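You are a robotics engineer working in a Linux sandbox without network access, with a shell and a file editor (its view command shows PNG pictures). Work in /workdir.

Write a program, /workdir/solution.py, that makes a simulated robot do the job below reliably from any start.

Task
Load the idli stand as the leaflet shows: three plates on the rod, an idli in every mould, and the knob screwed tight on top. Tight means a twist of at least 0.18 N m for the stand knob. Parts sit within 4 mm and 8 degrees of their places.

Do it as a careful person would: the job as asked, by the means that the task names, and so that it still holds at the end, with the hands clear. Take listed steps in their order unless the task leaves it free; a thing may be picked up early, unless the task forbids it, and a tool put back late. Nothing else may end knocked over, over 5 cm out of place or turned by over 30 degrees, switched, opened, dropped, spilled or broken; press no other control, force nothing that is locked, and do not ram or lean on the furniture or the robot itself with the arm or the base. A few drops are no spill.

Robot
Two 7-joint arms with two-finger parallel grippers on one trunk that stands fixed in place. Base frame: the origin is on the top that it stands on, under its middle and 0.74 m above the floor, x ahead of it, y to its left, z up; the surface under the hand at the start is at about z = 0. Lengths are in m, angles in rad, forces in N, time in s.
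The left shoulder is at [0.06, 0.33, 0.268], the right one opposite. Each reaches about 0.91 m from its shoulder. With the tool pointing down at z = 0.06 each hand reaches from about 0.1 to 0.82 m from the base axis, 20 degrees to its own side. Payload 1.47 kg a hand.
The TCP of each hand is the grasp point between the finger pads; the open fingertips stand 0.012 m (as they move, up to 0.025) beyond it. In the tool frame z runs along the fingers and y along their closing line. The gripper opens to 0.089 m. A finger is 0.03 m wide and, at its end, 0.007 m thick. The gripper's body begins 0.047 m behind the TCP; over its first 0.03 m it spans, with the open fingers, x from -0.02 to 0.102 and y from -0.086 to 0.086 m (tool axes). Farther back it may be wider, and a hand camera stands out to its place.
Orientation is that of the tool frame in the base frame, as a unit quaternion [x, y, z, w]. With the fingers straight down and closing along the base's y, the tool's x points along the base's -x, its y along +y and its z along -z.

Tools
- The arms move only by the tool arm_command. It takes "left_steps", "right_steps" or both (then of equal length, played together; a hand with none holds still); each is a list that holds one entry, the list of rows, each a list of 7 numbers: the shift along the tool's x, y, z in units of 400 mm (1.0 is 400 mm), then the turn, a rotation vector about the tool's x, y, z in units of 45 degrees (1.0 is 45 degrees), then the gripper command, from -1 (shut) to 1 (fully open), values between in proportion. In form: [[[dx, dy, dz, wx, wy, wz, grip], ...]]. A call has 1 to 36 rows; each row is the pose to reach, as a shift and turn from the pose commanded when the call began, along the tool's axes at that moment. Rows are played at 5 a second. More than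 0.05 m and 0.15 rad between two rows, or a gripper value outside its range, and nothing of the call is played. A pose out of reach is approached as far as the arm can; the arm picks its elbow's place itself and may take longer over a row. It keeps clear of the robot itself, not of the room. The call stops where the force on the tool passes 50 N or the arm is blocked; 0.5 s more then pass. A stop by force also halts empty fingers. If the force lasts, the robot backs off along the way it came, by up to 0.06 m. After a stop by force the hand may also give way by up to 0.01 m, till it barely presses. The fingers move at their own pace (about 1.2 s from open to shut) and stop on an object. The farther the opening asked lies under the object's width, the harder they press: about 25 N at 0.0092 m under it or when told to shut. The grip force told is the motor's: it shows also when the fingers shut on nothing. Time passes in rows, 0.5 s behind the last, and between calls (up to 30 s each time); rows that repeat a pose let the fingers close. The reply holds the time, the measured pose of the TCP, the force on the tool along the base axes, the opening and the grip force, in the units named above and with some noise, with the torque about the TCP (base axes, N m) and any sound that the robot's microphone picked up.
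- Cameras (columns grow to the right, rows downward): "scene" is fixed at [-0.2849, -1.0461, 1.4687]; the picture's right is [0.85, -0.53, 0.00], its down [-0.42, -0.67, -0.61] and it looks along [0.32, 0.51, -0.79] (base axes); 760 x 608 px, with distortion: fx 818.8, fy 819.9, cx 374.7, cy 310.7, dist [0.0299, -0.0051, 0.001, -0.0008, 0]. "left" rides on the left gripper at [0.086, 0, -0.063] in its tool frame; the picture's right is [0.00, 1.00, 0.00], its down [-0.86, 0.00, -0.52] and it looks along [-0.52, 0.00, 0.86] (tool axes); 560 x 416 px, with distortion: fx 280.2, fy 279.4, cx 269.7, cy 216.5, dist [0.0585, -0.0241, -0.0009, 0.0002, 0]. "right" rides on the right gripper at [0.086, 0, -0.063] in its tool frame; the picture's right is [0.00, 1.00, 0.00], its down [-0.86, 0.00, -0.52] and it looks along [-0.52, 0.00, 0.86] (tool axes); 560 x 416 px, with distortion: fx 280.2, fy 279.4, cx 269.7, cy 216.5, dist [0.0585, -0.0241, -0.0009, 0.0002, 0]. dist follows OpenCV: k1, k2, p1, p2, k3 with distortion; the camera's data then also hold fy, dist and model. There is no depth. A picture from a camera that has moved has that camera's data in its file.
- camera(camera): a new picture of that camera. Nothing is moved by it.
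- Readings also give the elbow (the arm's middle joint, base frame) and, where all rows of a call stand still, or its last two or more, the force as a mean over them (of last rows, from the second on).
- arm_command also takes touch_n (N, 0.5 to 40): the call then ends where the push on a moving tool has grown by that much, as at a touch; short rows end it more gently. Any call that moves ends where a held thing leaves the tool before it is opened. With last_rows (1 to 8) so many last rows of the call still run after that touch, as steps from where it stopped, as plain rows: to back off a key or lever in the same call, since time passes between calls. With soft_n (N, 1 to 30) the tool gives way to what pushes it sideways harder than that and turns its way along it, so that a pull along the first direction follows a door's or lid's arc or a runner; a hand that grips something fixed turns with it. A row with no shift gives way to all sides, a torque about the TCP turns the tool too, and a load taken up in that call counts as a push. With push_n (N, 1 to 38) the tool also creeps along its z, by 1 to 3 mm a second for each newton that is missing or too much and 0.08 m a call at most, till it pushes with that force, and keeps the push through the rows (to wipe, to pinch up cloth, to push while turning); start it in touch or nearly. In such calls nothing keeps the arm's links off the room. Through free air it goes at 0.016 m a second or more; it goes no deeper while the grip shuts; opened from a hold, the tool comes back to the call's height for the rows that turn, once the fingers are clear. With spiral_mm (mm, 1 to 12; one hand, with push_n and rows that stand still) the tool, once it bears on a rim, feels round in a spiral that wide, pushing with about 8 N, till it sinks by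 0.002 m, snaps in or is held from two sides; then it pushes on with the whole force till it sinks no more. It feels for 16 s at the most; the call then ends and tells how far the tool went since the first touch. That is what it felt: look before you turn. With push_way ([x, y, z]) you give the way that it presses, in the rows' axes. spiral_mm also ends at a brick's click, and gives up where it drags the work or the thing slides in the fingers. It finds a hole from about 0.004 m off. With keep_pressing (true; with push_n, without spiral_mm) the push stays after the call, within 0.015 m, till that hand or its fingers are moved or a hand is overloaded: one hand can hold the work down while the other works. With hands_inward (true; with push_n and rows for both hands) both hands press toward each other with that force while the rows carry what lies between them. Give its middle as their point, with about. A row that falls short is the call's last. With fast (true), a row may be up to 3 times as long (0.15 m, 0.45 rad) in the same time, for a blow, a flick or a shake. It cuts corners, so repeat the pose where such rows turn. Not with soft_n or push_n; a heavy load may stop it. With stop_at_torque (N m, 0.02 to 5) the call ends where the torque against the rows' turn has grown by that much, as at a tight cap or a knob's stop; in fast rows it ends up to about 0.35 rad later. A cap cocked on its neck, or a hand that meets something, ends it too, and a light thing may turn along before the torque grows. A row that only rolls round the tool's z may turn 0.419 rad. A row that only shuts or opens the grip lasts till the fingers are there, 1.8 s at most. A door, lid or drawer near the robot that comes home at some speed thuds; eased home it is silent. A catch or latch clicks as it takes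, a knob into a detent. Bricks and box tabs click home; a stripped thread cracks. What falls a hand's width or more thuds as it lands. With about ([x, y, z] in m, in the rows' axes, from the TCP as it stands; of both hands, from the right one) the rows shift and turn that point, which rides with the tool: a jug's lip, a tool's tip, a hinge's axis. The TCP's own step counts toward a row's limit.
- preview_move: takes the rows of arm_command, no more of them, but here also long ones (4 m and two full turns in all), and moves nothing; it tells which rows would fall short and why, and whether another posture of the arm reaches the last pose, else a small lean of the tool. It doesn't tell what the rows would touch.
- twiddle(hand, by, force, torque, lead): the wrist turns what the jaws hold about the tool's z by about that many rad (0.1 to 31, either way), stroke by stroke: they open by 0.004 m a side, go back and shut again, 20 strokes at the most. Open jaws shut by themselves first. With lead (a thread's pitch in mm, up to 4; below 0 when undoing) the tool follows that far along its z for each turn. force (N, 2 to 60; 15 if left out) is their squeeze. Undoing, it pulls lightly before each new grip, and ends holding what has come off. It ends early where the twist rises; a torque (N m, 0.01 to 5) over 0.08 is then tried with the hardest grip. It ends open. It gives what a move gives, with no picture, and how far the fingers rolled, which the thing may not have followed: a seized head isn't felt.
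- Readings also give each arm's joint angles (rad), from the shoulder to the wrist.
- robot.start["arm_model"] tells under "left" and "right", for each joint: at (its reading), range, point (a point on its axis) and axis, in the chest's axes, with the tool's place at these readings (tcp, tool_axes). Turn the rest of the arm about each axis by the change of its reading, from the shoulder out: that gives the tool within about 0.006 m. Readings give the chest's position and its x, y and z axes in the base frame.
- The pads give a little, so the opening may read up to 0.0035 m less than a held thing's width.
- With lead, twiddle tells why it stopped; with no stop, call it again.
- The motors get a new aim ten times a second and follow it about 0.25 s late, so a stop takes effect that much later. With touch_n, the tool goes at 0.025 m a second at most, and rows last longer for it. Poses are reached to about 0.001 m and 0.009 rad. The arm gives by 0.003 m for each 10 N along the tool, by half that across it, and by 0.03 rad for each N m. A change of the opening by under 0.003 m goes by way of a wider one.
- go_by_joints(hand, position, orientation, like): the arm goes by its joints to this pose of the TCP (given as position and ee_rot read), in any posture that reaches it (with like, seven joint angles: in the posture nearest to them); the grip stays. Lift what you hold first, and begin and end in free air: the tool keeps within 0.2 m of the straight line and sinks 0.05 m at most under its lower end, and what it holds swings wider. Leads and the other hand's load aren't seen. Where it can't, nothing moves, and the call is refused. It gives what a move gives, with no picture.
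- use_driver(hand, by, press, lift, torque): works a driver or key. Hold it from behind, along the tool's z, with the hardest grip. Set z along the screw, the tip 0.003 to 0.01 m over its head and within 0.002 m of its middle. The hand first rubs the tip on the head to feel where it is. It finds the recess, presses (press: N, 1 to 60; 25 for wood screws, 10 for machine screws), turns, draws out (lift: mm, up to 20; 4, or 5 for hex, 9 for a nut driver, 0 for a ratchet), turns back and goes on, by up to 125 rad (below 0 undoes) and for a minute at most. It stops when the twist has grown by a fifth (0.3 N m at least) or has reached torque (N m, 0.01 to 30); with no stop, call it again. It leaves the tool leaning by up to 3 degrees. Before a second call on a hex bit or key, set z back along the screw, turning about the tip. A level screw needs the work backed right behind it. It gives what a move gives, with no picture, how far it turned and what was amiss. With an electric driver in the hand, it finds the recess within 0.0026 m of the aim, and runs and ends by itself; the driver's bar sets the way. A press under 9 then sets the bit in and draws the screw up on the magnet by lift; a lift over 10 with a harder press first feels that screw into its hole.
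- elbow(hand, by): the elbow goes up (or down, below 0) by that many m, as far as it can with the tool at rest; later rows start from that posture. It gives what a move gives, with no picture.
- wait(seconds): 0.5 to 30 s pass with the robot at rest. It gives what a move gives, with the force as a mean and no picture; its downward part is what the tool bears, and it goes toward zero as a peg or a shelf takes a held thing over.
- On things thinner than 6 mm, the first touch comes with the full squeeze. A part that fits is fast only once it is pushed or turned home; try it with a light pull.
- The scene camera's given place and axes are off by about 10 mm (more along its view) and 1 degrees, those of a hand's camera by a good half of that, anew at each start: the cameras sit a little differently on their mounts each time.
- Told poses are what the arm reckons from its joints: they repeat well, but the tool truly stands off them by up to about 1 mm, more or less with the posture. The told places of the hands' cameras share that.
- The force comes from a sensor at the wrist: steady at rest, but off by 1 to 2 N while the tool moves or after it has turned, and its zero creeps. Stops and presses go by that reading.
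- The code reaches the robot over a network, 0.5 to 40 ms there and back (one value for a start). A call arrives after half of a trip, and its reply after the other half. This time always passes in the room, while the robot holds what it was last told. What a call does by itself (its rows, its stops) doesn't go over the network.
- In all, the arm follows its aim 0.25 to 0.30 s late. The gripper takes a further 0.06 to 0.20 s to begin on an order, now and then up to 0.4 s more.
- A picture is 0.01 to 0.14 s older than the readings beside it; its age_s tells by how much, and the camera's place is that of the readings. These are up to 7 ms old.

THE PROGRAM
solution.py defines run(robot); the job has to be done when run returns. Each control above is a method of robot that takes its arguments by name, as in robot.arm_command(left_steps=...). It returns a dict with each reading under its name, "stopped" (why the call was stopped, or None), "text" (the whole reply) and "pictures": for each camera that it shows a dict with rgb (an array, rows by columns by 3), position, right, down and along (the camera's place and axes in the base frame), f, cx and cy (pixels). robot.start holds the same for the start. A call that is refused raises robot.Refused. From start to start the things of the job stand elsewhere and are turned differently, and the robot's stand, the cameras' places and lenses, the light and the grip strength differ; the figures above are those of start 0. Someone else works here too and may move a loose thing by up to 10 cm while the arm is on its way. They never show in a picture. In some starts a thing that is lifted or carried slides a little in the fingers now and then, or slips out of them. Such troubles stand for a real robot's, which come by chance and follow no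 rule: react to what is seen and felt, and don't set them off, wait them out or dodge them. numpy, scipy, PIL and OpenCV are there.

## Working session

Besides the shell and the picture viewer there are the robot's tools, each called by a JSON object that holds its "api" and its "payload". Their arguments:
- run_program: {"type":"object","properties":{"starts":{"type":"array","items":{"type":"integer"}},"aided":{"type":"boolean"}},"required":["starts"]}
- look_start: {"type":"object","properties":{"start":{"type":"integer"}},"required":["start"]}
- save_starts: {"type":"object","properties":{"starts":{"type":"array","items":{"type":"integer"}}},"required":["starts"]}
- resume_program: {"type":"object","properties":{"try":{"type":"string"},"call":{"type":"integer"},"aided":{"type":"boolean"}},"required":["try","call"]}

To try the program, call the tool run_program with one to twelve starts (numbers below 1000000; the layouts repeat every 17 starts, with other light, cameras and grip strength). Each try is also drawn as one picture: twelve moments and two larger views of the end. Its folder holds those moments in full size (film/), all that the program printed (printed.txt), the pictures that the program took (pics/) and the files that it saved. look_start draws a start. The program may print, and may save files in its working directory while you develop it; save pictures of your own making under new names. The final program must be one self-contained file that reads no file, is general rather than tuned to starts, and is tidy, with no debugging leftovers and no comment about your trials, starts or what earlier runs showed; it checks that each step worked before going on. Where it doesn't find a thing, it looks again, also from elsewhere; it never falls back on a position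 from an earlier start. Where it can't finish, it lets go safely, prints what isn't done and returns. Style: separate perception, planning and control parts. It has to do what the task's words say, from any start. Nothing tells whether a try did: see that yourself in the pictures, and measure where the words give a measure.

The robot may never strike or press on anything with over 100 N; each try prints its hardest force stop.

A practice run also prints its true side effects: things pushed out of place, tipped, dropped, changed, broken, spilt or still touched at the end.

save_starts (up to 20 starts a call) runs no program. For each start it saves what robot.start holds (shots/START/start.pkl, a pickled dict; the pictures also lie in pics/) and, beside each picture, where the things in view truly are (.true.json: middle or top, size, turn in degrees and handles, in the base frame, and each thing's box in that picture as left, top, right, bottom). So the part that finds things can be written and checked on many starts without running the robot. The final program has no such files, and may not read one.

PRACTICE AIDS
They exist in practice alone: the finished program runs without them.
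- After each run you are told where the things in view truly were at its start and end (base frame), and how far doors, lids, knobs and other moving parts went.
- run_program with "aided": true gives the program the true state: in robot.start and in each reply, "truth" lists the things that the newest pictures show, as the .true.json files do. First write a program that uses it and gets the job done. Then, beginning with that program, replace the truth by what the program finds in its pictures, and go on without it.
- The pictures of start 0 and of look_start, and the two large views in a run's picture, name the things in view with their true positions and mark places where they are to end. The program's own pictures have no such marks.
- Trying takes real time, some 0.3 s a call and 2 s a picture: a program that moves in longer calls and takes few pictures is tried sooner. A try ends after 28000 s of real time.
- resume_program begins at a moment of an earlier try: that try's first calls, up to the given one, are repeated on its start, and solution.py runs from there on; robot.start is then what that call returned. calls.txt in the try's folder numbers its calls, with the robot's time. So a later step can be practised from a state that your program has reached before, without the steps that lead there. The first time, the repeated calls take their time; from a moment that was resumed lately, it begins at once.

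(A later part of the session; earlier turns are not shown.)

```bash
cd /workdir && cat src/30_control.py src/40_job.py
```

```text
# =============================================================================================
# Control
# =============================================================================================

SHIFT_UNIT, TURN_UNIT, MOST_ROWS = 0.4, np.pi / 4, 36
ARM_GIVE = 0.00045  # along the tool, with the pads, for each newton


@dataclass
class Load:
    kind: Kind
    hold: np.ndarray  # its pose in the tool's axes
    source: np.ndarray  # where it was picked up

    def tool_for(self, pose):
        """Where the tool has to be for the load to be at this pose."""
        return pose @ np.linalg.inv(self.hold)

    def nearest(self, tool, pose):
        """Of the three turns of `pose` that look alike, the one nearest to the load's."""
        return turned(pose, UP * THIRD * np.round((yaw(tool @ self.hold) - yaw(pose)) / THIRD))


class Arm:
    """Moves one hand and keeps its newest readings."""

    def __init__(self, robot, side):
        self.robot, self.side, self.reply = robot, side, robot.start
        self.kinematics = Kinematics(robot.start['arm_model'][side], robot.start['chest position'])
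        self.camera = Camera()
        self.asked_opening = self.opening
        self.load = None
        self.parked = False

    def read(self, name):
        return np.array(self.reply[f'{self.side}_{name}'], float)

    @property
    def pose(self):
        return frame(self.read('position'), Rotation.from_quat(self.read('ee_rot')).as_rotvec())

    @property
    def opening(self):
        return float(self.read('opening'))

    @property
    def angles(self):
        return self.read('joint angles')

    def picture(self):
        picture = self.robot.camera(camera=self.side)['pictures'][self.side]
        return View(picture, self.pose, self.opening, self.camera)

    @property
    def twist(self):
        """The torque on the hand about the upright."""
        return self.read('moment')[2]

    def _call(self, control, **arguments):
        """Works one of the robot's controls; gives why that was stopped, or None."""
        try:
            self.reply = control(**arguments)
        except self.robot.Refused as refusal:
            raise Setback(f'a move was refused ({refusal})') from refusal
        if self.load and self.opening < GRIPS[self.load.kind].width - 0.0055:
            name, self.load = self.load.kind.name, None
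            raise Setback(f'the {name} has slipped out of the {self.side} hand')
        return self.reply['stopped']

    def _play(self, moves, **guards):
        """Plays rows of shift and turn in the tool's axes; tells whether a guard ended them."""
        grip = float(np.clip(2 * self.asked_opening / FULL_OPENING - 1, -1, 1))
        rows = [[*map(float, move / np.repeat([SHIFT_UNIT, TURN_UNIT], 3)), grip] for move in moves]
        stopped = self._call(self.robot.arm_command, **{f'{self.side}_steps': [rows]}, **guards)
        if stopped and not (guards and 'asked' in stopped):
            raise Setback(stopped)
        return bool(stopped)

    def follow(self, poses, rest=0, **guards):
        """Goes through closely spaced poses, then rests for some rows; True if a guard ended it."""
        base, moves, previous = self.pose, [], None
        for pose in [*poses] + [poses[-1]] * rest:
            if len(moves) == MOST_ROWS or np.linalg.norm(turn_of(relative(base, pose))) > 2.8:
                if self._play(moves, **guards):
                    return True
                self._check_arrival(previous, 0.02)
                base, moves = previous, []
            change = relative(base, pose)
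            moves.append(np.r_[place(change), turn_of(change)])
            previous = pose
        if self._play(moves, **guards):
            return True
        self._check_arrival(previous, 0.006)
        return False

    def _check_arrival(self, goal, tolerance):
        miss = relative(self.pose, goal)
        if np.linalg.norm(place(miss)) + 0.1 * np.linalg.norm(turn_of(miss)) > tolerance:
            raise Setback(f'the {self.side} arm fell short of its pose')

    def glide(self, *poses, step=0.04, turn=0.14, rest=0):
        self.follow(in_steps([self.pose, *poses], step, turn), rest)

    def settle(self, goal, tolerance=0.0004):
        """Goes to a nearby pose and takes out what is left of the miss."""
        for _ in range(3):
            self.glide(goal, step=0.015, turn=0.06)
            if gap(self.pose, goal) < tolerance:
                break

    def rise_to(self, height, step=0.03):
        if height > place(self.pose)[2]:
            self.glide(shifted(self.pose, UP * (height - place(self.pose)[2])), step=step)

    def lower(self, depth, touch, gentle=0.0, creep=0.002):
        """Goes straight down, the last stretch slowly; tells whether a touch ended it."""
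        start = self.pose
        middle, end = shifted(start, -UP * max(depth - gentle, 0)), shifted(start, -UP * depth)
        return self.follow(in_steps([start, middle], 0.005) + in_steps([middle, end], creep),
                           touch_n=touch)

    def nudge(self, depth):
        """Shifts the aim along the fingers; against something firm this sets the push."""
        self._play(np.outer([0.25, 0.5, 0.75, 1], [0, 0, depth, 0, 0, 0]))

    def roll(self, angle, pace, shift, **guards):
        """Turns about the fingers' axis while shifting along the tool's axes."""
        count = max(int(np.ceil(abs(angle) / pace)), 1)
        return self._play(np.outer(np.arange(1, count + 1) / count, [*shift, 0, 0, angle]), **guards)

    def screw(self, angle, pace, **guards):
        return self.roll(angle, pace, UP * THREAD_PITCH * angle / (2 * np.pi), **guards)

    def wind_back(self, start):
        """Rolls back to where a stroke began, as much lower as it has brought the knob."""
        angle = self.kinematics.polar(self.pose)[2] - self.kinematics.polar(start)[2]
        start = shifted(start, UP * THREAD_PITCH * angle / (2 * np.pi))
        self.roll(angle, 0.4, place(relative(self.pose, start)))
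        return start

    def set_fingers(self, opening):
        self.asked_opening = opening
        self._play(np.zeros((1, 6)))

    def release(self):
        opening, self.load = GRIPS[self.load.kind].release, None
        self.set_fingers(opening)

    def raise_elbow(self, tolerance):
        """Brings an elbow that has swung aside back up, with the tool at rest."""
        highest = self.kinematics.solve(self.pose[None])[1][0, 3]
        if np.linalg.norm(self.kinematics.forward(self.angles[None])[1][0, 3] - highest) > tolerance:
            self._call(self.robot.elbow, hand=self.side, by=0.3)

    def unfold(self, goal):
        """Goes to a pose by the joints, into the posture that the planning reckons with."""
        like = self.kinematics.solve(goal[None])[0][0]
        self._call(self.robot.go_by_joints, hand=self.side, position=place(goal).tolist(),
                   orientation=Rotation.from_matrix(goal[:3, :3]).as_quat().tolist(),
                   like=like.tolist())
        self._check_arrival(goal, 0.01)


# =============================================================================================
# The job
# =============================================================================================

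OVER_ROD = ROD_TOP + 0.05  # a height of the TCP at which the fingers clear the rod and the knob
SEAT_TOLERANCE, TURN_TOLERANCE = 0.0028, np.radians(3.5)
AIMED_TORQUE, LEAST_TORQUE = 1.7 * TIGHT_TORQUE, 1.4 * TIGHT_TORQUE
FEELING_PATTERN = np.r_[np.zeros((1, 3)), circle(1, 0, 6), circle(2, 0, 12)]


class GiveUp(Exception):
    """A step has failed too often."""


class Job:
    def __init__(self, robot):
        self.arms = [Arm(robot, side) for side in ('left', 'right')]
        self.active = self.arms[0]
        self.world = World()
        self.planner = Planner(self.arms, self.world)
        self.view = None  # the newest look at the table
        self.overviews = {}
        self.strays = []  # idlis that lie on the top plate, but not well in a mould

    @property
    def stand(self):
        return self.world.stand

    def run(self):
        steps = [('finding the parts', self.get_bearings),
                 ('calibrating a camera', self.calibrate_on_table)]
        for level in range(len(LEAFLET_TURNS)):
            steps.append((f'plate {level + 1}', partial(self.add_plate, level)))
            steps += [(f'idli {count} of plate {level + 1}', partial(self.fill_moulds, count))
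                      for count in range(1, len(SEATS) + 1)]
        steps += [('putting the knob on', self.add_knob), ('tightening the knob', self.screw_knob)]
        try:
            while steps:
                self.attempt(*steps[0])
                steps.pop(0)
            print('The stand is loaded and its knob is tight.')
        except GiveUp:
            pass
        finally:
            if steps:
                print('Not done: ' + ', '.join(name for name, _ in steps) + '.')
            self.clear_hands()

    def attempt(self, name, step, tries=6):
        for count in range(tries):
            try:
                if count:
                    self.recover()
                return step()
            except Setback as setback:
                print(f'{name}: {setback}')
        raise GiveUp

    def recover(self):
        """Empties the hand and takes a new look at everything."""
        self.empty_hand()
        if self.stand and self.active.camera.calibrated:
            self.survey(SURVEY)
            self.inspect(thorough=True)

    def empty_hand(self):
        arm = self.active
        if not arm.load and arm.opening - arm.asked_opening > 0.002:
            arm.set_fingers(arm.opening + 0.01)
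        at_stand = self.stand and gap(arm.pose, self.stand.pose) < 0.15
        arm.rise_to(OVER_ROD + 0.02 if at_stand else 0.1, step=0.015)
        if arm.load:
            self.put_back(arm)

    def clear_hands(self):
        for action in (self.empty_hand, self.empty_hand, partial(self.park, self.active)):
            try:
                action()
            except Setback as setback:
                print(f'clearing the hands: {setback}')

    # ----- moving and looking ----------------------------------------------------------------

    def travel(self, arm, goal, opening=None):
        """Brings one hand to a pose, with the other one out of its way."""
        if arm is not self.active:
            self.park(self.active)
        self.active, arm.parked = arm, False
        arm.asked_opening = opening or arm.asked_opening
        arm.glide(*self.planner.way(arm, goal, arm.asked_opening), rest=1)
        arm.raise_elbow(0.08)

    def park(self, arm):
        if not arm.parked:
            self.travel(arm, post(arm, *PARKING))
            arm.parked = True

    def look_at_load(self, arm):
        self.view = arm.picture()
        if arm.load:
            arm.load.hold = regard_load(self.view, arm.load.kind, arm.load.hold)

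    def look(self, arm):
        """Takes a picture and updates the load and the world; tells whether the stand showed."""
        self.look_at_load(arm)
        return self.world.take_in(self.view)

    def look_at_stand(self, arm):
        """Measures the stand from where the hand is; tells how far it has moved."""
        before = self.stand.pose
        if not self.look(arm):
            raise Setback('the stand does not show where it was')
        return gap(before, self.stand.pose)

    def survey(self, posts, arms=None, until=lambda: False):
        for arm in arms or sorted(self.arms, key=lambda arm: arm is not self.active):
            for settings in posts:
                if until():
                    return
                self.travel(arm, post(arm, *settings), FULL_OPENING)
                self.look(arm)
                self.overviews[arm.side, settings] = self.view

    def search(self, name, found):
        """Looks round, from more and more places, until `found` gives something."""
        for posts in (SURVEY, SEARCH):
            self.survey(posts, until=found)
        if not found():
            raise Setback(f'no {name} is to be seen')
        return found()

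    def get_bearings(self):
        for arm in sorted(self.arms, key=lambda arm: -abs(place(arm.pose)[1])):
            arm.rise_to(LEAFLET_HEIGHT + 0.09)
            arm.unfold(post(arm, *PARKING))
            arm.parked = True
        self.survey(SURVEY, self.arms[::-1])
        self.world.map_fixtures(self.overviews.values())
        self.search('stand', lambda: self.stand)

    def calibrate(self, arm, plate):
        """Finds how a camera sits on its hand, by looking at one plate from several sides."""
        sightings = []
        for tool in self.planner.calibration_poses(arm, place(plate)):
            self.travel(arm, tool, FULL_OPENING)
            self.look(arm)
            fit = fit_plate(self.view, plate, slack(0.02, 0.01, 0.03), 0.035)
            if len(fit.vents[0]) >= 9:
                sightings.append((self.view, fit))
        mount = solve_mount(sightings, place(plate)[2])
        if mount is not None:
            arm.camera.mount, arm.camera.calibrated = mount, True
            self.survey(SURVEY, [arm])
            self.world.map_fixtures(self.overviews.values())

    def calibrate_on_table(self):
        for choice in (0, 0, 1, 2):
            plates = self.search('plate', partial(self.world.loose, PLATE))
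            pairs = sorted(product(self.arms, plates),
                           key=lambda pair: abs(pair[0].kinematics.polar(pair[1].pose)[0] - 0.42))
            arm, plate = pairs[choice % len(pairs)]
            self.calibrate(arm, plate.pose)
            if arm.camera.calibrated:
                return
        raise Setback('the views on the plates do not agree')

    def calibrate_on_stand(self):
        for arm in self.arms:
            if not arm.camera.calibrated and not self.stand.filled:
                self.calibrate(arm, self.stand.top)

    def inspect(self, thorough=False):
        """Looks down on the stand and notes what it really carries."""
        arms = [arm for arm in self.arms if arm.camera.calibrated]
        for distance in (0.2, 0.3, 0.36):
            arm, tool = self.planner.lookout(arms, place(self.stand.top) + UP * 0.03, distance)
            self.travel(arm, tool, FULL_OPENING)
            view = arm.picture()
            if self.stand.take_new_plate(view) or self.stand.find(view):
                self.strays = self.stand.check_moulds(view, SEAT_TOLERANCE, thorough)
                self.stand.has_knob = self.stand.knob_height(view) is not None
                return
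        raise Setback('the stand does not show where it was')

    # ----- picking up and putting back -------------------------------------------------------

    def fetch(self, kind, seats):
        """Picks up a loose part that can be brought to one of the seats; gives the arm."""
        for _ in range(8):
            things = self.search(kind.name, partial(self.world.loose, kind))
            grasp = self.planner.choose_grasp(things, seats())
            arm, hover = grasp.arm, shifted(grasp.tool, UP * HOVER)
            if (grasp.thing.view.tool is self.view.tool and arm is self.active
                    and np.linalg.norm(place(hover) - place(self.view.tool)) < 0.025):
                return self.take(grasp)
            self.planner.doubted.append(grasp)
            self.travel(arm, hover, GRIPS[kind].approach)
            self.world.things.remove(grasp.thing)
            self.look(arm)
            if any(gap(thing.pose, hover) < 0.04 for thing in self.world.loose(kind)):
                self.planner.doubted.pop()
            else:
                arm.rise_to(0.26)
                self.look(arm)
        raise Setback(f'no {kind.name} is found where it was seen before')

    def take(self, grasp):
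        """Comes down on a part and shuts the fingers on it; gives the arm."""
        arm, thing, grip = grasp.arm, grasp.thing, GRIPS[grasp.thing.kind]
        on_stand = self.planner.on_stand(thing)
        depth = OVER_ROD - place(grasp.tool)[2] if on_stand else HOVER
        self.planner.doubted.append(grasp)
        self.travel(arm, shifted(grasp.tool, UP * depth), grip.approach)
        depth = place(arm.pose)[2] - place(grasp.tool)[2]
        by_touch = 0.012 if on_stand and thing.kind is IDLI else 0.0
        if arm.lower(depth - by_touch, touch=5):
            raise Setback(f'the fingers met something on the way down to the {thing.kind.name}')
        if by_touch:
            # The fingertips feel for the plate, then leave room for their advance in shutting.
            advance = fingertip(grip.width) - fingertip(grip.approach)
            arm.lower(by_touch + advance, touch=1.5, gentle=1.0, creep=0.001)
            arm.rise_to(place(arm.pose)[2] + advance)
        arm.set_fingers(grip.squeeze)
        if abs(arm.opening - grip.width) > 0.004:
            raise Setback(f'the fingers did not shut on the {thing.kind.name}')
        self.planner.doubted.pop()
        hold = relative(arm.pose, thing.pose)
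        hold[1, 3] = 0.0
        arm.load = Load(thing.kind, hold, thing.pose)
        if not on_stand:
            self.world.things.remove(thing)
            arm.rise_to(place(arm.pose)[2] + 0.04, step=0.015)
        return arm

    def put_back(self, arm):
        """Sets the load down on a free spot of the table."""
        self.travel(arm, self.planner.free_spot(arm))
        self.look(arm)
        arm.lower(HOVER + 0.004, touch=4, gentle=0.012)
        arm.release()
        arm.rise_to(place(arm.pose)[2] + HOVER)

    # ----- plates ----------------------------------------------------------------------------

    def add_plate(self, level):
        def shelf():
            return self.stand.shelf(level, LEAFLET_TURNS[level])

        if len(self.stand.turns) == level:
            if level:
                self.fill_moulds(len(SEATS))
            arm = self.fetch(PLATE, lambda: [shelf()])
            self.thread_plate(arm, shelf)
            self.seat_plate(arm, shelf())
        for _ in range(3):
            if len(self.stand.turns) == level:
                raise Setback('the plate does not show on the stand')
            if abs(self.stand.turns[level] - LEAFLET_TURNS[level]) < TURN_TOLERANCE:
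                return self.calibrate_on_stand()
            plate = Thing(PLATE, self.stand.top, self.view)
            self.stand.forget_top()
            self.seat_plate(self.take(self.planner.choose_grasp([plate], [shelf()])), shelf())
        raise Setback('the plate does not stay turned as the leaflet shows')

    def thread_plate(self, arm, shelf):
        """Finds the stand past the held plate and slides the plate down over the rod."""
        def over_rod():
            _, turn = self.planner.choose_setdown(arm, [shelf()])
            return frame(place(self.stand.pose) + UP * (ROD_TOP + 0.02), UP * (yaw(shelf()) + turn))

        self.look_at_load(arm)
        for _ in range(3):
            self.travel(arm, self.planner.peek(arm, arm.load.tool_for(over_rod()), self.view))
            if self.look_at_stand(arm) < 0.02:
                break
        self.travel(arm, arm.load.tool_for(over_rod()))
        self.look_at_load(arm)
        self.feel_for_rod(arm, arm.load.nearest(arm.pose, shelf()), FEELING_PATTERN[:7] * 0.0022,
                          0.018)

    def feel_for_rod(self, arm, pose, offsets, depth):
        """Lowers the load, turned as `pose`, at one offset after another until the rod is in it."""
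        for offset in offsets:
            over = frame(place(self.stand.pose) + offset + UP * (ROD_TOP + 0.004), UP * yaw(pose))
            arm.settle(arm.load.tool_for(over))
            height = place(arm.pose)[2]
            arm.lower(depth + 0.009, touch=5, gentle=1.0)
            if ROD_TOP - place(arm.pose @ arm.load.hold)[2] > depth:
                return
            arm.rise_to(height, step=0.01)
            self.look(arm)
        raise Setback(f'the {arm.load.kind.name} does not find the rod')

    def seat_plate(self, arm, shelf):
        """Lowers a plate along the rod, levels and turns it, and lets go when it bears."""
        def height():
            return place(arm.pose @ arm.load.hold)[2] - place(shelf)[2]

        for _ in range(5):
            stuck = height() > 0.008 and arm.lower(height() - 0.006, touch=6)
            self.look_at_load(arm)
            plate, goal = arm.pose @ arm.load.hold, arm.load.nearest(arm.pose, shelf)
            error = turn_of(goal @ np.linalg.inv(plate))
            if np.linalg.norm(error) > np.radians(1.2):
                arm.glide(turned(arm.pose, error, carry(plate, [UP * PLATE_HEIGHT / 2])[0]),
                          step=0.005, turn=0.04)
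            if not stuck:
                break
        touched = arm.lower(min(height(), 0.012) + 0.004, touch=3, gentle=1.0, creep=0.0012)
        if not touched or height() > 0.003:
            raise Setback(f'the plate does not bear on its place ({height() * 1000:+.0f} mm)')
        arm.release()
        arm.rise_to(OVER_ROD)
        self.inspect()

    # ----- idlis -----------------------------------------------------------------------------

    def free_moulds(self):
        return sorted(set(range(len(SEATS))) - self.stand.filled)

    def free_seats(self):
        return [self.stand.seat(mould) for mould in self.free_moulds()]

    def fill_moulds(self, count):
        """Goes on until so many of the top plate's moulds hold a well seated idli."""
        for _ in range(4):
            if len(self.stand.filled) >= count:
                return
            if self.strays:
                arm = self.take(self.planner.choose_grasp(self.strays, self.free_seats()))
                arm.rise_to(OVER_ROD, step=0.02)
            else:
                arm = self.fetch(IDLI, self.free_seats)
            self.seat_idli(arm)
        if len(self.stand.filled) < count:
            raise Setback('the idli does not settle in its mould')

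    def seat_idli(self, arm):
        def tool_at(height):
            return arm.load.tool_for(shifted(turned(self.stand.seat(mould), UP * turn), UP * height))

        for _ in range(3):
            index, turn = self.planner.choose_setdown(arm, self.free_seats())
            mould = self.free_moulds()[index]
            high = OVER_ROD - place(tool_at(0))[2]
            self.travel(arm, tool_at(high))
            if self.look_at_stand(arm) < 0.003:
                break
        if arm.follow(in_steps([arm.pose, tool_at(0.02)], 0.005), rest=1, touch_n=5):
            raise Setback('the hand met something on the way down to the mould')
        self.look_at_load(arm)
        arm.settle(tool_at(0.012), 0.0006)
        arm.lower(0.014, touch=1.5, gentle=1.0, creep=0.001)
        arm.release()
        arm.rise_to(OVER_ROD)
        self.stand.filled.add(mould)
        self.inspect()

    # ----- the knob --------------------------------------------------------------------------

    def add_knob(self):
        def rod_tip():
            return frame(place(self.stand.pose) + UP * ROD_TOP)

        if self.stand.has_knob:
            return
        self.fill_moulds(len(SEATS))
        arm = self.fetch(KNOB, lambda: [rod_tip()])
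        for _ in range(3):
            _, turn = self.planner.choose_setdown(arm, [rod_tip()])
            over = shifted(turned(rod_tip(), UP * turn), UP * 0.025)
            self.travel(arm, arm.load.tool_for(over))
            if self.look_at_stand(arm) < 0.02:
                break
        self.feel_for_rod(arm, over, FEELING_PATTERN * 0.0012, 0.0032)
        arm.release()
        self.stand.has_knob = True

    def knob_height(self, arm):
        """How far the knob still stands over the top plate's sleeve, as the camera sees it."""
        height = self.stand.knob_height(arm.picture())
        if height is None:
            raise Setback('the knob does not show on the rod')
        return height

    def screw_knob(self):
        """Runs the knob down its thread stroke by stroke, then tightens it."""
        self.add_knob()
        arm = self.straddle_knob()
        arm.raise_elbow(0.02)
        back, ahead = self.planner.free_roll(arm)
        stroke = min(ahead - back, 1.5 * np.pi)
        start = arm.wind_back(arm.pose @ frame(turn=UP * (back + ahead - stroke) / 2))
        self.knob_height(arm)
        for _ in range(int(1.5 * (ROD_TOP - STACK_TOP) / THREAD_PITCH * 2 * np.pi / stroke)):
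            with self.holding_knob(arm, 10):
                stalled = arm.screw(stroke, 0.15, stop_at_torque=0.12)
            start = arm.wind_back(start)
            if stalled and self.knob_height(arm) < 0.0015:
                torque = self.tighten(arm)
                if torque >= LEAST_TORQUE:
                    arm.set_fingers(GRIPS[KNOB].approach)
                    arm.rise_to(OVER_ROD + 0.03)
                    return print(f'The knob has taken {torque:.2f} N m.')
                start = arm.wind_back(start)
        raise Setback('the knob does not run down to the top plate')

    def straddle_knob(self):
        """Brings open, upright fingers round the knob on the rod; gives the arm."""
        arm, grip = self.active, GRIPS[KNOB]
        if arm.pose[2, 2] < -0.9995 and place(arm.pose)[2] < OVER_ROD - 0.01:
            return arm
        arm.rise_to(OVER_ROD + 0.03)
        self.inspect()
        seat = frame(place(self.stand.pose) + UP * (STACK_TOP + 0.005))
        grasp = self.planner.choose_grasp([Thing(KNOB, seat, self.view)], [seat], upright=True)
        self.travel(grasp.arm, shifted(grasp.tool, UP * 0.04), grip.approach)
        grasp.arm.settle(shifted(grasp.tool, UP * 0.03))
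        if grasp.arm.lower(0.03, touch=5):
            raise Setback('the fingers met something on the way down to the knob')
        return grasp.arm

    @contextmanager
    def holding_knob(self, arm, force):
        """Grips the knob and presses the stand to the table, so that it doesn't turn along."""
        grip = GRIPS[KNOB]
        arm.set_fingers(grip.squeeze)
        if abs(arm.opening - grip.width) > 0.004:
            raise Setback('the fingers did not shut on the knob')
        arm.nudge(force * ARM_GIVE)
        yield
        arm.nudge(-force * ARM_GIVE)
        arm.set_fingers(grip.release)

    def tighten(self, arm):
        """Turns on in small steps until the wrist feels the aimed torque; gives what it felt."""
        twists = []
        with self.holding_knob(arm, 22):
            before = arm.twist
            while len(twists) < 2 or len(twists) < 26 and min(twists[-2:]) - before < AIMED_TORQUE:
                arm.screw(0.06, 0.03)
                twists.append(arm.twist)
        return np.mean(twists[-2:]) - max(before, arm.twist)


def run(robot):
    Job(robot).run()
```

```bash
cd /workdir && sed -n 1,520p src/10_perception.py
```

```text
# =============================================================================================
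# Perception
# =============================================================================================

@dataclass
class Camera:
    """What has been learnt about one hand's camera."""
    mount: np.ndarray = field(default_factory=lambda: np.zeros(6))  # shift and turn, own axes
    table_hue: np.ndarray = None
    table_votes: float = 0.0
    calibrated: bool = False


class View:
    """One picture of a hand camera: where it was taken and what each pixel shows."""

    def __init__(self, picture, tool, opening, camera):
        self.tool, self.calibrated = tool, camera.calibrated
        self.focal = np.array([picture['f'], picture.get('fy', picture['f'])])
        self.middle = np.array([picture['cx'], picture['cy']])
        self.distortion = np.array(picture.get('dist', np.zeros(5)), float)
        axes = np.array([picture['right'], picture['down'], picture['along']]).T
        self.nominal = frame(carry(tool, [CAMERA_PLACE])[0], Rotation.from_matrix(axes).as_rotvec())
        self.set_mount(camera.mount)
        self.rgb = np.asarray(picture['rgb'], np.float32)
        self.smooth = cv2.GaussianBlur(self.rgb, (0, 0), 0.8)
        self.seen = self._beside_fingers(opening, 4 if camera.calibrated else 18)
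        self._sort_colours(camera)

    def set_mount(self, mount):
        self.pose = self.nominal @ frame(mount[:3], mount[3:])

    def project(self, points):
        local = (np.asarray(points) - place(self.pose)) @ self.pose[:3, :3]
        depth = np.maximum(local[..., 2], 1e-4)
        x, y = (np.clip(local[..., k] / depth, -1.3, 1.3) for k in range(2))
        k1, k2, p1, p2, k3 = self.distortion
        r = x * x + y * y
        gain = 1 + r * (k1 + r * (k2 + r * k3))
        bent = [x * gain + 2 * p1 * x * y + p2 * (r + 2 * x * x),
                y * gain + 2 * p2 * x * y + p1 * (r + 2 * y * y)]
        return np.stack(bent, axis=-1) * self.focal + self.middle

    @staticmethod
    def sample(image, pixels):
        """The image's values at an array of pixels; 0 outside the picture."""
        grid = np.float32(pixels).reshape(-1, pixels.shape[-2], 2)
        values = cv2.remap(image, grid, None, cv2.INTER_LINEAR)
        return values.reshape(pixels.shape[:-1] + image.shape[2:])

    def share(self, image, points):
        """The image's mean over those of the points that are in view, and what part these are."""
        pixels = self.project(points)
        seen = self.sample(self.seen, pixels)
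        return (self.sample(image, pixels) * seen).sum(-1) / (seen.sum(-1) + 1e-6), seen.mean(-1)

    def doubt(self, pose):
        """How far off a place that was found in this view may be."""
        return np.linalg.norm(place(pose) - place(self.pose)) * (0.005 if self.calibrated else 0.04)

    def hide(self, points, margin=5):
        """Leaves out the part of the picture that a convex thing covers."""
        self._blank(self.seen, points, margin)

    def _blank(self, image, points, margin):
        hull = cv2.convexHull(np.int32(np.round(self.project(points))))
        cv2.fillConvexPoly(image, hull, 0.0)
        cv2.polylines(image, [hull], True, 0.0, 2 * margin)

    def _beside_fingers(self, opening, margin):
        seen = np.ones(self.rgb.shape[:2], np.float32)
        pad = [(0.015, 0.0, 0.0), (0.015, 0.007, 0.0), (0.015, 0.0, 0.07), (0.015, 0.007, 0.07)]
        back = [(0.009, 0.0, 0.006), (0.009, 0.013, 0.006), (0.009, 0.017, 0.05), (0.009, 0, 0.05)]
        knuckle = [(0.015, 0.005, 0.04), (0.015, 0.02, 0.04), (0.015, 0.045, 0.07),
                   (0.015, 0.045, 0.085), (0.015, 0.0, 0.085)]
        for side in (-1, 1):
            for part in (pad, back, knuckle):
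                corners = [(end * x, side * (opening / 2 + y), fingertip(opening) - z)
                           for x, y, z in part for end in (-1, 1)]
                self._blank(seen, carry(self.tool, corners), margin)
        return seen

    def _sort_colours(self, camera):
        """Tells the green table and leaf from the steel, the idlis and the black knob."""
        red, green, blue = np.moveaxis(np.log(cv2.GaussianBlur(self.rgb, (0, 0), 0.9) + 8), 2, 0)
        hue = np.stack([green - red, green - blue], axis=-1)
        pixels = self.project(table_grid((0.25, 0.0), 0.3, 0.0, 0.005))
        columns, rows = np.int32(pixels[self.sample(self.seen, pixels) > 0.999]).T
        votes, *edges = np.histogram2d(*hue[rows, columns].T, bins=100, range=[(-0.3, 0.7)] * 2)
        votes = ndimage.gaussian_filter(votes, 1.5)
        if camera.table_hue is None or votes.max() > camera.table_votes:
            best = np.unravel_index(votes.argmax(), votes.shape)
            camera.table_hue = np.array([e[k] + 0.005 for e, k in zip(edges, best)])
            camera.table_votes = votes.max()
        greener, yellower = np.moveaxis(hue - camera.table_hue, 2, 0)
        table = (np.abs(greener) < 0.14) & (np.abs(yellower) < 0.14)
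        leaf = (greener > -0.05) & (yellower > 0.3)
        plain = (greener <= -0.14) & (greener > -0.55) & (np.abs(yellower + 0.05) < 0.3)
        lighter = green - np.median(green[table] if table.any() else green)
        self.leaf = np.float32(leaf)
        self.bare = np.float32((greener > -0.14) & (yellower > -0.14))
        self.pale = np.float32(plain & (lighter > -0.35))
        self.plain = np.float32(plain)

    def specks(self, size):
        """The middles of the small dark spots that are about `size` pixels wide."""
        blur = max(1.0, 0.35 * size)
        grey = np.log(self.rgb.mean(axis=2) + 10)
        xx, xy, yy = (ndimage.gaussian_filter(grey, blur, order=order) * blur ** 2
                      for order in ((0, 2), (1, 1), (2, 0)))
        roundness = ((xx + yy) / 2 - np.hypot((xx - yy) / 2, xy)) * self.seen
        peaks = (roundness == ndimage.maximum_filter(roundness, 5)) & (roundness > 0.01)
        rows, columns = np.nonzero(peaks[1:-1, 1:-1])
        rows, columns, depth = rows + 1, columns + 1, xx + yy
        across = vertex(*(depth[rows, columns + k] for k in (-1, 0, 1)))
        down = vertex(*(depth[rows + k, columns] for k in (-1, 0, 1)))
        return np.stack([columns + across, rows + down], axis=-1)


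def vertex(before, at, after):
    """Where the parabola through three evenly spaced values peaks."""
    return np.clip((after - before) / np.maximum(2 * (2 * at - before - after), 1e-9), -1, 1)


def edge_circle(radius, z, eye, count=96, outward=1):
    """A round edge as seen from `eye`: its points, and normals square to the lines of sight."""
    points = circle(radius, z, count)
    normals = unit(np.cross(points - eye, circle(1, 0, count, np.pi / 2)))
    return points, normals * outward * np.sign(eye[2] - z)


def silhouette(profile, eye, count=64):
    """The same for the outline of a convex turned body with this (radius, z) profile."""
    ahead = unit(UP * profile[:, 1].mean() - eye)
    side = unit(np.cross(ahead, np.eye(3)[np.abs(ahead).argmin()]))
    around = circle(1, 0, count)[:, :2] @ np.array([side, np.cross(ahead, side)])
    normals = around
    for _ in range(3):
        level = normals * [1, 1, 0]
        facing = np.stack([np.linalg.norm(level, axis=1), normals[:, 2]], axis=1)
        radius, z = profile[(facing @ profile.T).argmax(axis=1)].T
        points = unit(level) * radius[:, None] + UP * z[:, None]
        sight = points - eye
        normals = unit(around - ahead * ((sight * around).sum(1) / (sight @ ahead))[:, None])
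    return points, normals


def plate_outline(eye):
    return edge_circle(PLATE_RADIUS, PLATE_RIM_Z, eye)


def foot_outline(eye):
    edges = edge_circle(RING_OUTER, RING_Z, eye, 64), edge_circle(RING_INNER, RING_Z, eye, 48, -1)
    return tuple(np.concatenate(part) for part in zip(*edges))


def idli_outline(eye):
    return silhouette(IDLI_PROFILE, eye)


def knob_outline(eye):
    return silhouette(KNOB_PROFILE, eye)


def finger_outline(eye):
    """Three straight edges of each of the fully open fingers, in the tool's axes."""
    points, normals = [], []
    for side, edge in product((-1, 1), FINGER_EDGES):
        ends = (edge + [0, FULL_OPENING / 2, fingertip(FULL_OPENING)]) * [1, side, 1]
        points.append(np.linspace(*ends, 8))
        normals.append(side * unit(np.cross(points[-1] - eye, ends[1] - ends[0])))
    return np.concatenate(points), np.concatenate(normals)


def paler(step):
    return 2 * step[..., 0] - step[..., 1]


def darker(step):
    """Black things are darker than what is round them or, where they shine, less green."""
    return np.maximum(-2 * step[..., 1], 2 * (step[..., 0] + step[..., 2]) - 4 * step[..., 1])


def different(step):
    return np.hypot(paler(step), 2 * np.maximum(step[..., 0] - step[..., 2], 0))


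@dataclass(frozen=True)
class Kind:
    """How one kind of part looks."""
    name: str
    outline: object  # eye -> edge points and their normals, in the part's axes
    contrast: object  # the step in colour from outside to inside -> the strength of that edge
    rest_z: float = 0.0  # the height of its origin when it stands on the table
    widest_z: float = 0.0  # the height of its widest place over its origin
    body: tuple = ()  # between these radii it covers the table, seen from above
    surround: tuple = ()  # between these the table shows


PLATE = Kind('plate', plate_outline, paler, 0.0, PLATE_RIM_Z, (0.02, 0.078), (0.089, 0.099))
FOOT = Kind('foot', foot_outline, paler, 0.0, RING_Z, (0.059, 0.065), (0.035, 0.052))
IDLI = Kind('idli', idli_outline, paler, IDLI_HALF_HEIGHT, 0.0, (0.0, 0.024), (0.033, 0.041))
HELD_IDLI = replace(IDLI, contrast=different)
KNOB = Kind('knob', knob_outline, darker, 0.0, 0.02, (0.0, 0.014), (0.024, 0.032))
FINGERS = Kind('fingers', finger_outline, darker)


@dataclass
class Fit:
    """A pose, the part of the outline that was in view, and the part of that which matched."""
    pose: np.ndarray
    in_view: float
    match: float
    vents: tuple = ((), ())  # a plate's vent holes: which ones were found, and their pixels

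    def good(self, in_view=0.45, match=0.55):
        return self.in_view >= in_view and self.match >= match


def slack(level, height=0.0, lean=0.0, spin=0.0):
    """How far a fit may stray from the first guess, along and about the base axes."""
    return np.array([level, level, height, lean, lean, spin])


def trace_edges(view, kind, pose, reach):
    """The edge strength across each point of the expected outline, `reach` pixels either way."""
    points, normals = kind.outline(place(relative(pose, view.pose)))
    pixels = view.project(carry(pose, points))
    across = unit((normals @ pose[:3, :3].T @ view.pose[:3, :3])[:, :2])
    steps = np.arange(-reach - 0.5, reach + 0.6, 0.5)
    lines = pixels[:, None] + steps[:, None] * across[:, None]
    colours = view.sample(view.smooth, lines)
    seen = (view.sample(view.seen, lines) > 0.999) | (kind is FINGERS)
    strength = kind.contrast(colours[:, :-2] - colours[:, 2:]) * (seen[:, :-2] & seen[:, 2:])
    return points, pixels, across, steps[1:-1], strength, seen[:, len(steps) // 2]


def slide_outline(view, kind, pose, search, depth):
    """The pose shifted to where most edges lie on its outline.

    It is shifted level by up to `search`, and along the line of sight by up to `depth`.
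    """
    sight = place(view.pose) - place(pose)
    scale = view.focal[0] / np.linalg.norm(sight)
    reach = int((1.6 * search + 0.5 * depth) * scale) + 2
    points, pixels, across, steps, strength, _ = trace_edges(view, kind, pose, reach)
    strength = ndimage.maximum_filter1d(np.sqrt(np.clip(strength, 0, 30)), 3, axis=1)
    gain = [((view.project(carry(pose, points) + 1e-3 * way) - pixels) * across).sum(1) * 1e3
            for way in np.eye(3)]
    ticks = np.linspace(-search, search, 2 * min(int(search * scale) + 1, 30) + 1)
    shifts = np.stack(np.meshgrid(ticks, ticks, 0), axis=-1).reshape(-1, 3)
    shifts = shifts[np.linalg.norm(shifts, axis=1) <= search]
    nearer = 0.003 * np.arange(-int(depth / 0.003), int(depth / 0.003) + 1)
    shifts = (shifts + np.multiply.outer(nearer, unit(sight))[:, None]).reshape(-1, 3)
    index = np.clip(np.round((shifts @ gain - steps[0]) * 2), 0, len(steps) - 1).astype(int)
    return shifted(pose, shifts[strength[np.arange(len(points)), index].sum(axis=1).argmax()])


def find_edges(view, kind, pose, reach):
    """Finds the edges near an expected outline.

    Gives which of its points are in view, and a function that tells by how many pixels the
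    outline at some pose misses each of these edges.
    """
    points, pixels, across, steps, strength, seen = trace_edges(view, kind, pose, reach)
    rows, peak = np.arange(len(points)), strength[:, 1:-1].argmax(axis=1) + 1
    before, at, after = (strength[rows, peak + k] for k in (-1, 0, 1))
    found = seen & (at > 3) & (at >= before) & (at >= after)
    edges = pixels + across * (steps[peak] + 0.5 * vertex(before, at, after))[:, None]
    return seen, lambda trial: ((view.project(carry(trial, points)) - edges) * across).sum(1)[found]


def fit_outline(view, kind, guess, freedom, search=0.008, vents=((), ())):
    """Fits a part's pose to the edges near its expected outline, and to its vent holes."""
    pose = slide_outline(view, kind, guess, search, 1.5 * freedom[2]) if search else guess
    free = np.flatnonzero(freedom)
    state = np.r_[place(pose) - place(guess), 0, 0, 0][free] / freedom[free]
    holes, spots = VENTS[list(vents[0])], np.reshape(vents[1], (-1, 2))

    def posed(values):
        change = np.zeros(6)
        change[free] = values * freedom[free]
        return shifted(turned(guess, change[3:]), change[:3])

    for reach in (4, 3, 2):
        seen, off_edge = find_edges(view, kind, pose, reach)

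        def misses(values):
            trial = posed(values)
            return np.r_[off_edge(trial), 2 * (view.project(carry(trial, holes)) - spots).ravel()]

        for _ in range(4):
            miss = misses(state)
            slope = np.array([misses(state + 1e-3 * way) - miss for way in np.eye(len(free))]) * 1e3
            weighted = slope / (1 + (miss / (0.3 * reach)) ** 2)
            state = state - np.linalg.solve(weighted @ slope.T + np.eye(len(free)),
                                            weighted @ miss + state)
        pose = posed(state)
    on_edge = np.abs(off_edge(pose)) < 1.0
    return Fit(pose, seen.mean(), on_edge.sum() / max(seen.sum(), 1), vents)


def match_vents(view, pose):
    """Turns a plate about its axis to fit the vent holes; gives that pose and the holes found."""
    scale = view.focal[0] / np.linalg.norm(place(pose) - place(view.pose))
    specks = view.specks(0.0018 * scale)
    rim = np.float32(view.project(carry(pose, circle(0.066, MOULD_FLOOR_Z, 24))))
    specks = specks[[cv2.pointPolygonTest(rim, tuple(map(float, s)), False) > 0 for s in specks]]
    if len(specks) < 4:
        return pose, ((), ())
    spins = np.radians(np.arange(-60, 60, 1.0))
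    poses = np.array([pose @ frame(turn=UP * spin) for spin in spins])
    offsets = specks - view.project(carry(poses, VENTS))[:, :, None]
    nearest = np.linalg.norm(offsets, axis=-1).min(axis=2)
    best = np.exp(-(nearest / (0.002 * scale)) ** 2).sum(axis=1).argmax()
    which, pixels = [], []
    for mould, offset in enumerate(offsets[best].reshape(3, 6, -1, 2)):
        shifts = offset[np.linalg.norm(offset, axis=-1) < 0.004 * scale]
        if len(shifts):
            apart = np.linalg.norm(offset - shifts[:, None, None], axis=-1)
            hits = apart.min(axis=2) < max(0.0006 * scale, 1.0)
            shift = hits.sum(axis=1).argmax()
            if hits[shift].sum() >= 4:
                which += list(6 * mould + np.flatnonzero(hits[shift]))
                pixels += list(specks[apart[shift].argmin(axis=1)[hits[shift]]])
    return (poses[best], (which, pixels)) if len(which) >= 5 else (pose, ((), ()))


def fit_plate(view, guess, freedom, search=0.008):
    """A plate's pose from its rim and, where they show, its vent holes, which give its turn."""
    rim = fit_outline(view, PLATE, guess, freedom * [1, 1, 1, 1, 1, 0], search)
    pose, vents = match_vents(view, rim.pose)
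    if not len(vents[0]):
        return rim
    return fit_outline(view, PLATE, pose, freedom + [0, 0, 0, 0, 0, 0.2], 0, vents)


def fit_foot(view, guess, search=0.008):
    """The foot's pose from its ring, and its turn from the spokes."""
    fit = fit_outline(view, FOOT, guess, slack(0.02), search)
    view.hide(carry(fit.pose, ROD_HULL), 2)
    spins = np.radians(np.arange(0, 120, 1.0))
    ways = radial(spins[:, None] + THIRD * np.arange(3))
    points = ways[:, :, None] * np.linspace(0.02, 0.052, 12)[:, None] + UP * RING_Z
    cover, _ = view.share(view.pale, points.reshape(len(spins), -1, 3) + place(fit.pose))
    if cover.max() - cover.min() < 0.4:
        return Fit(fit.pose, fit.in_view, 0.0)
    weights = np.maximum(cover - 0.6 * cover.max(), 0)
    spoke = np.angle(weights @ np.exp(3j * spins)) / 3
    spin = wrap(spoke - yaw(guess), THIRD)
    return Fit(turned(fit.pose, UP * spin), fit.in_view, fit.match)


def table_grid(middle, reach, z, cell):
    ticks = np.arange(-reach, reach, cell)
    xs, ys = np.meshgrid(middle[0] + ticks, middle[1] + ticks, indexing='ij')
    return np.stack([xs, ys, np.full_like(xs, z)], axis=-1)


def likely_places(view, kind, z, cell=0.0025):
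    """Poses at height `z` where a patch of the part's colour and size lies on the bare table."""
    eye, ahead = place(view.pose), view.pose[:3, 2]
    grid = table_grid(eye + ahead * eye[2], 1.15 * eye[2], z + kind.widest_z, cell)
    pixels = view.project(grid)
    seen = view.sample(view.seen, pixels)

    def cover(image, radii):
        ticks = np.arange(-int(radii[1] / cell) - 1, int(radii[1] / cell) + 2) * cell
        distance = np.hypot(*np.meshgrid(ticks, ticks))
        ring = np.float32((distance >= radii[0]) & (distance <= radii[1]))
        in_view, covered = (cv2.filter2D(layer, -1, ring / ring.sum(), borderType=0)
                            for layer in (seen, seen * view.sample(image, pixels)))
        return covered / np.maximum(in_view, 0.5)

    body = cover(view.plain if kind is KNOB else view.pale, kind.body)
    surround = cover(view.bare, kind.surround)
    score = cv2.GaussianBlur(2 * body + surround, (0, 0), 1.0)
    peaks = ((score == ndimage.maximum_filter(score, int(kind.body[1] / cell) | 1))
             & (body > 0.7) & (surround > 0.3))
    order = np.argsort(-score[peaks])[:16]
    return [frame([*point[:2], z]) for point in grid[peaks][order]]


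def solve_mount(sightings, height):
    """A camera's mount, from its own fingers and one level plate in several views.

    None if the views don't agree.
    """
    if len(sightings) < 3:
        return None
    first = sightings[0][1].pose
    spread = np.array([0.005] * 3 + [0.02] * 3)

    def misses(values):
        plate = frame([*values[6:8], height], UP * values[8])
        for view, fit in sightings:
            view.set_mount(values[:6])
            same_mould = frame(turn=UP * THIRD * np.round((yaw(fit.pose) - yaw(first)) / THIRD))
            yield view.project(carry(plate @ same_mould, VENTS[fit.vents[0]])) - fit.vents[1]

    def residuals(values):
        return np.concatenate([*(miss.ravel() for miss in misses(values)), values[:6] / spread,
                               *(2 * off_edge(view.tool) for view, off_edge in fingers)])

    values, fingers = np.r_[np.zeros(6), place(first)[:2], yaw(first)], []
    for reach in (7, 3, 2):
        values = least_squares(residuals, values, loss='soft_l1', x_scale=0.001).x
        worst = max(np.median(np.linalg.norm(miss, axis=1)) for miss in misses(values))
        fingers = [(view, find_edges(view, FINGERS, view.tool, reach)[1]) for view, _ in sightings]
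    return values[:6] if worst < 2.0 else None


def regard_load(view, kind, hold):
    """A held part's pose in the tool's axes, as the view shows it; the part is then hidden."""
    guess = view.tool @ hold
    if kind is PLATE:
        fit = fit_plate(view, guess, slack(0.004, 0.004, 0.1))
    else:
        fit = fit_outline(view, HELD_IDLI if kind is IDLI else kind, guess, slack(0.002, 0.001))
    pose = fit.pose if fit.good(0.3, 0.6) else guess
    view.hide(carry(pose, kind.outline(place(relative(pose, view.pose)))[0]))
    return relative(view.tool, pose)


def find_tray(views):
    """The tray's pose, from the view that shows most of its leaf; None if none does."""
    best, pose = 0.0, None
    for view in views:
        grid = table_grid(place(view.pose), 0.55, TRAY_FLOOR_Z, 0.003)
        pixels = view.project(grid)
        leaf = view.sample(view.leaf, pixels) * view.sample(view.seen, pixels) > 0.5
        patches, count = ndimage.label(ndimage.binary_closing(ndimage.binary_opening(leaf)))
        if count:
            cells = grid[patches == np.bincount(patches.ravel())[1:].argmax() + 1]
            middle, size, degrees = cv2.minAreaRect(np.float32(cells[:, :2] * 1000))
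            worth = len(cells) * (2 if view.calibrated else 1)
            if worth > best and np.allclose(size, 2000 * TRAY_FLOOR_HALF, atol=25):
                best, pose = worth, frame(np.r_[middle, 0] / 1000, UP * np.radians(degrees))
    return pose


def find_backdrop(views, cell=0.005):
    """The x at which the table ends, and the middle of the leaflet's lower edge (or None)."""
    grid = table_grid((0.4, 0.0), 0.9, 0.0, cell)
    bare, pale = np.zeros((2, *grid.shape[:2]), np.float32)
    for view in views:
        pixels = view.project(grid)
        seen = view.sample(view.seen, pixels)
        bare = np.maximum(bare, seen * view.sample(view.bare, pixels))
        pale = np.maximum(pale, seen * view.sample(view.pale, pixels))
    bare = np.float32(ndimage.binary_opening(bare > 0.5))
    far_edge = np.percentile(grid[bare > 0][:, 0], 99.5)
    offsets = table_grid((0, 0), 0.3, 0.0, cell)
    best, leaflet = 2.1, None
    for angle in np.radians(np.arange(-30, 31, 2)):
        back, side = offsets @ radial(angle), np.abs(offsets @ radial(angle + np.pi / 2))
        sheet = (side < LEAFLET_HALF) & (back > 0) & (back < 0.04)
        before = (side < LEAFLET_HALF) & (back < 0) & (back > -0.02)
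        beside = (np.abs(side - LEAFLET_HALF - 0.03) < 0.02) & (back > 0) & (back < 0.03)
        score = sum(cv2.filter2D(layer, -1, np.float32(patch / patch.sum()), borderType=0)
                    for layer, patch in ((pale * (1 - bare), sheet), (bare, before), (bare, beside)))
        if score.max() > best:
            best, leaflet = score.max(), frame(grid.reshape(-1, 3)[score.argmax()], UP * angle)
    return far_edge, leaflet


@dataclass(eq=False)
class Thing:
    """A loose part, and the view that placed it best."""
    kind: Kind
    pose: np.ndarray
    view: View

    @property
    def doubt(self):
        return self.view.doubt(self.pose)


class Stand:
    """The foot and what it carries."""

    def __init__(self, pose, doubt):
        self.pose, self.doubt = pose, doubt
        self.turns = []  # each plate's turn from the spokes
        self.sag = np.eye(4)  # how the top plate leans on the rod
        self.filled = set()  # the top plate's moulds that hold an idli
        self.has_knob = False

    def shelf(self, level, turn):
        return self.pose @ frame(UP * (HUB_HEIGHT + level * PLATE_HEIGHT), UP * turn)

    @property
    def top(self):
        """The pose of the top plate, or of the bare foot."""
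        return self.shelf(len(self.turns) - 1, self.turns[-1]) if self.turns else self.pose

    def seat(self, mould):
        return frame(carry(self.top @ self.sag, SEATS)[mould])

    def hull(self):
        height = place(self.top)[2] + (PLATE_HEIGHT if self.turns else RING_Z)
        radius = PLATE_RADIUS if self.turns else RING_OUTER
        return carry(self.pose, np.r_[circle(RING_OUTER, 0, 16), circle(radius, height - 0.02, 16),
                                      circle(radius, min(height, 0.03), 16)])

    def measure(self, view, guess=None):
        """Takes the stand's pose from this view; False if it isn't at (or near) the guess."""
        guess = self.top if guess is None else guess
        search = 0.012 + (0 if view.calibrated and self.doubt < 0.005 else 0.015)
        if self.turns:
            fit = fit_plate(view, guess, slack(0.02, view.doubt(guess), 0.02), search)
        else:
            fit = fit_foot(view, guess, search)
        if not fit.good(0.3, 0.6):
            return False
        self.pose = frame(carry(fit.pose, [UP * PLATE_HEIGHT / 2])[0] * [1, 1, 0],
                          UP * (yaw(self.pose) + yaw(fit.pose) - yaw(self.top)))
        self.sag, self.doubt = relative(self.top, fit.pose), view.doubt(self.pose)
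        return True
```

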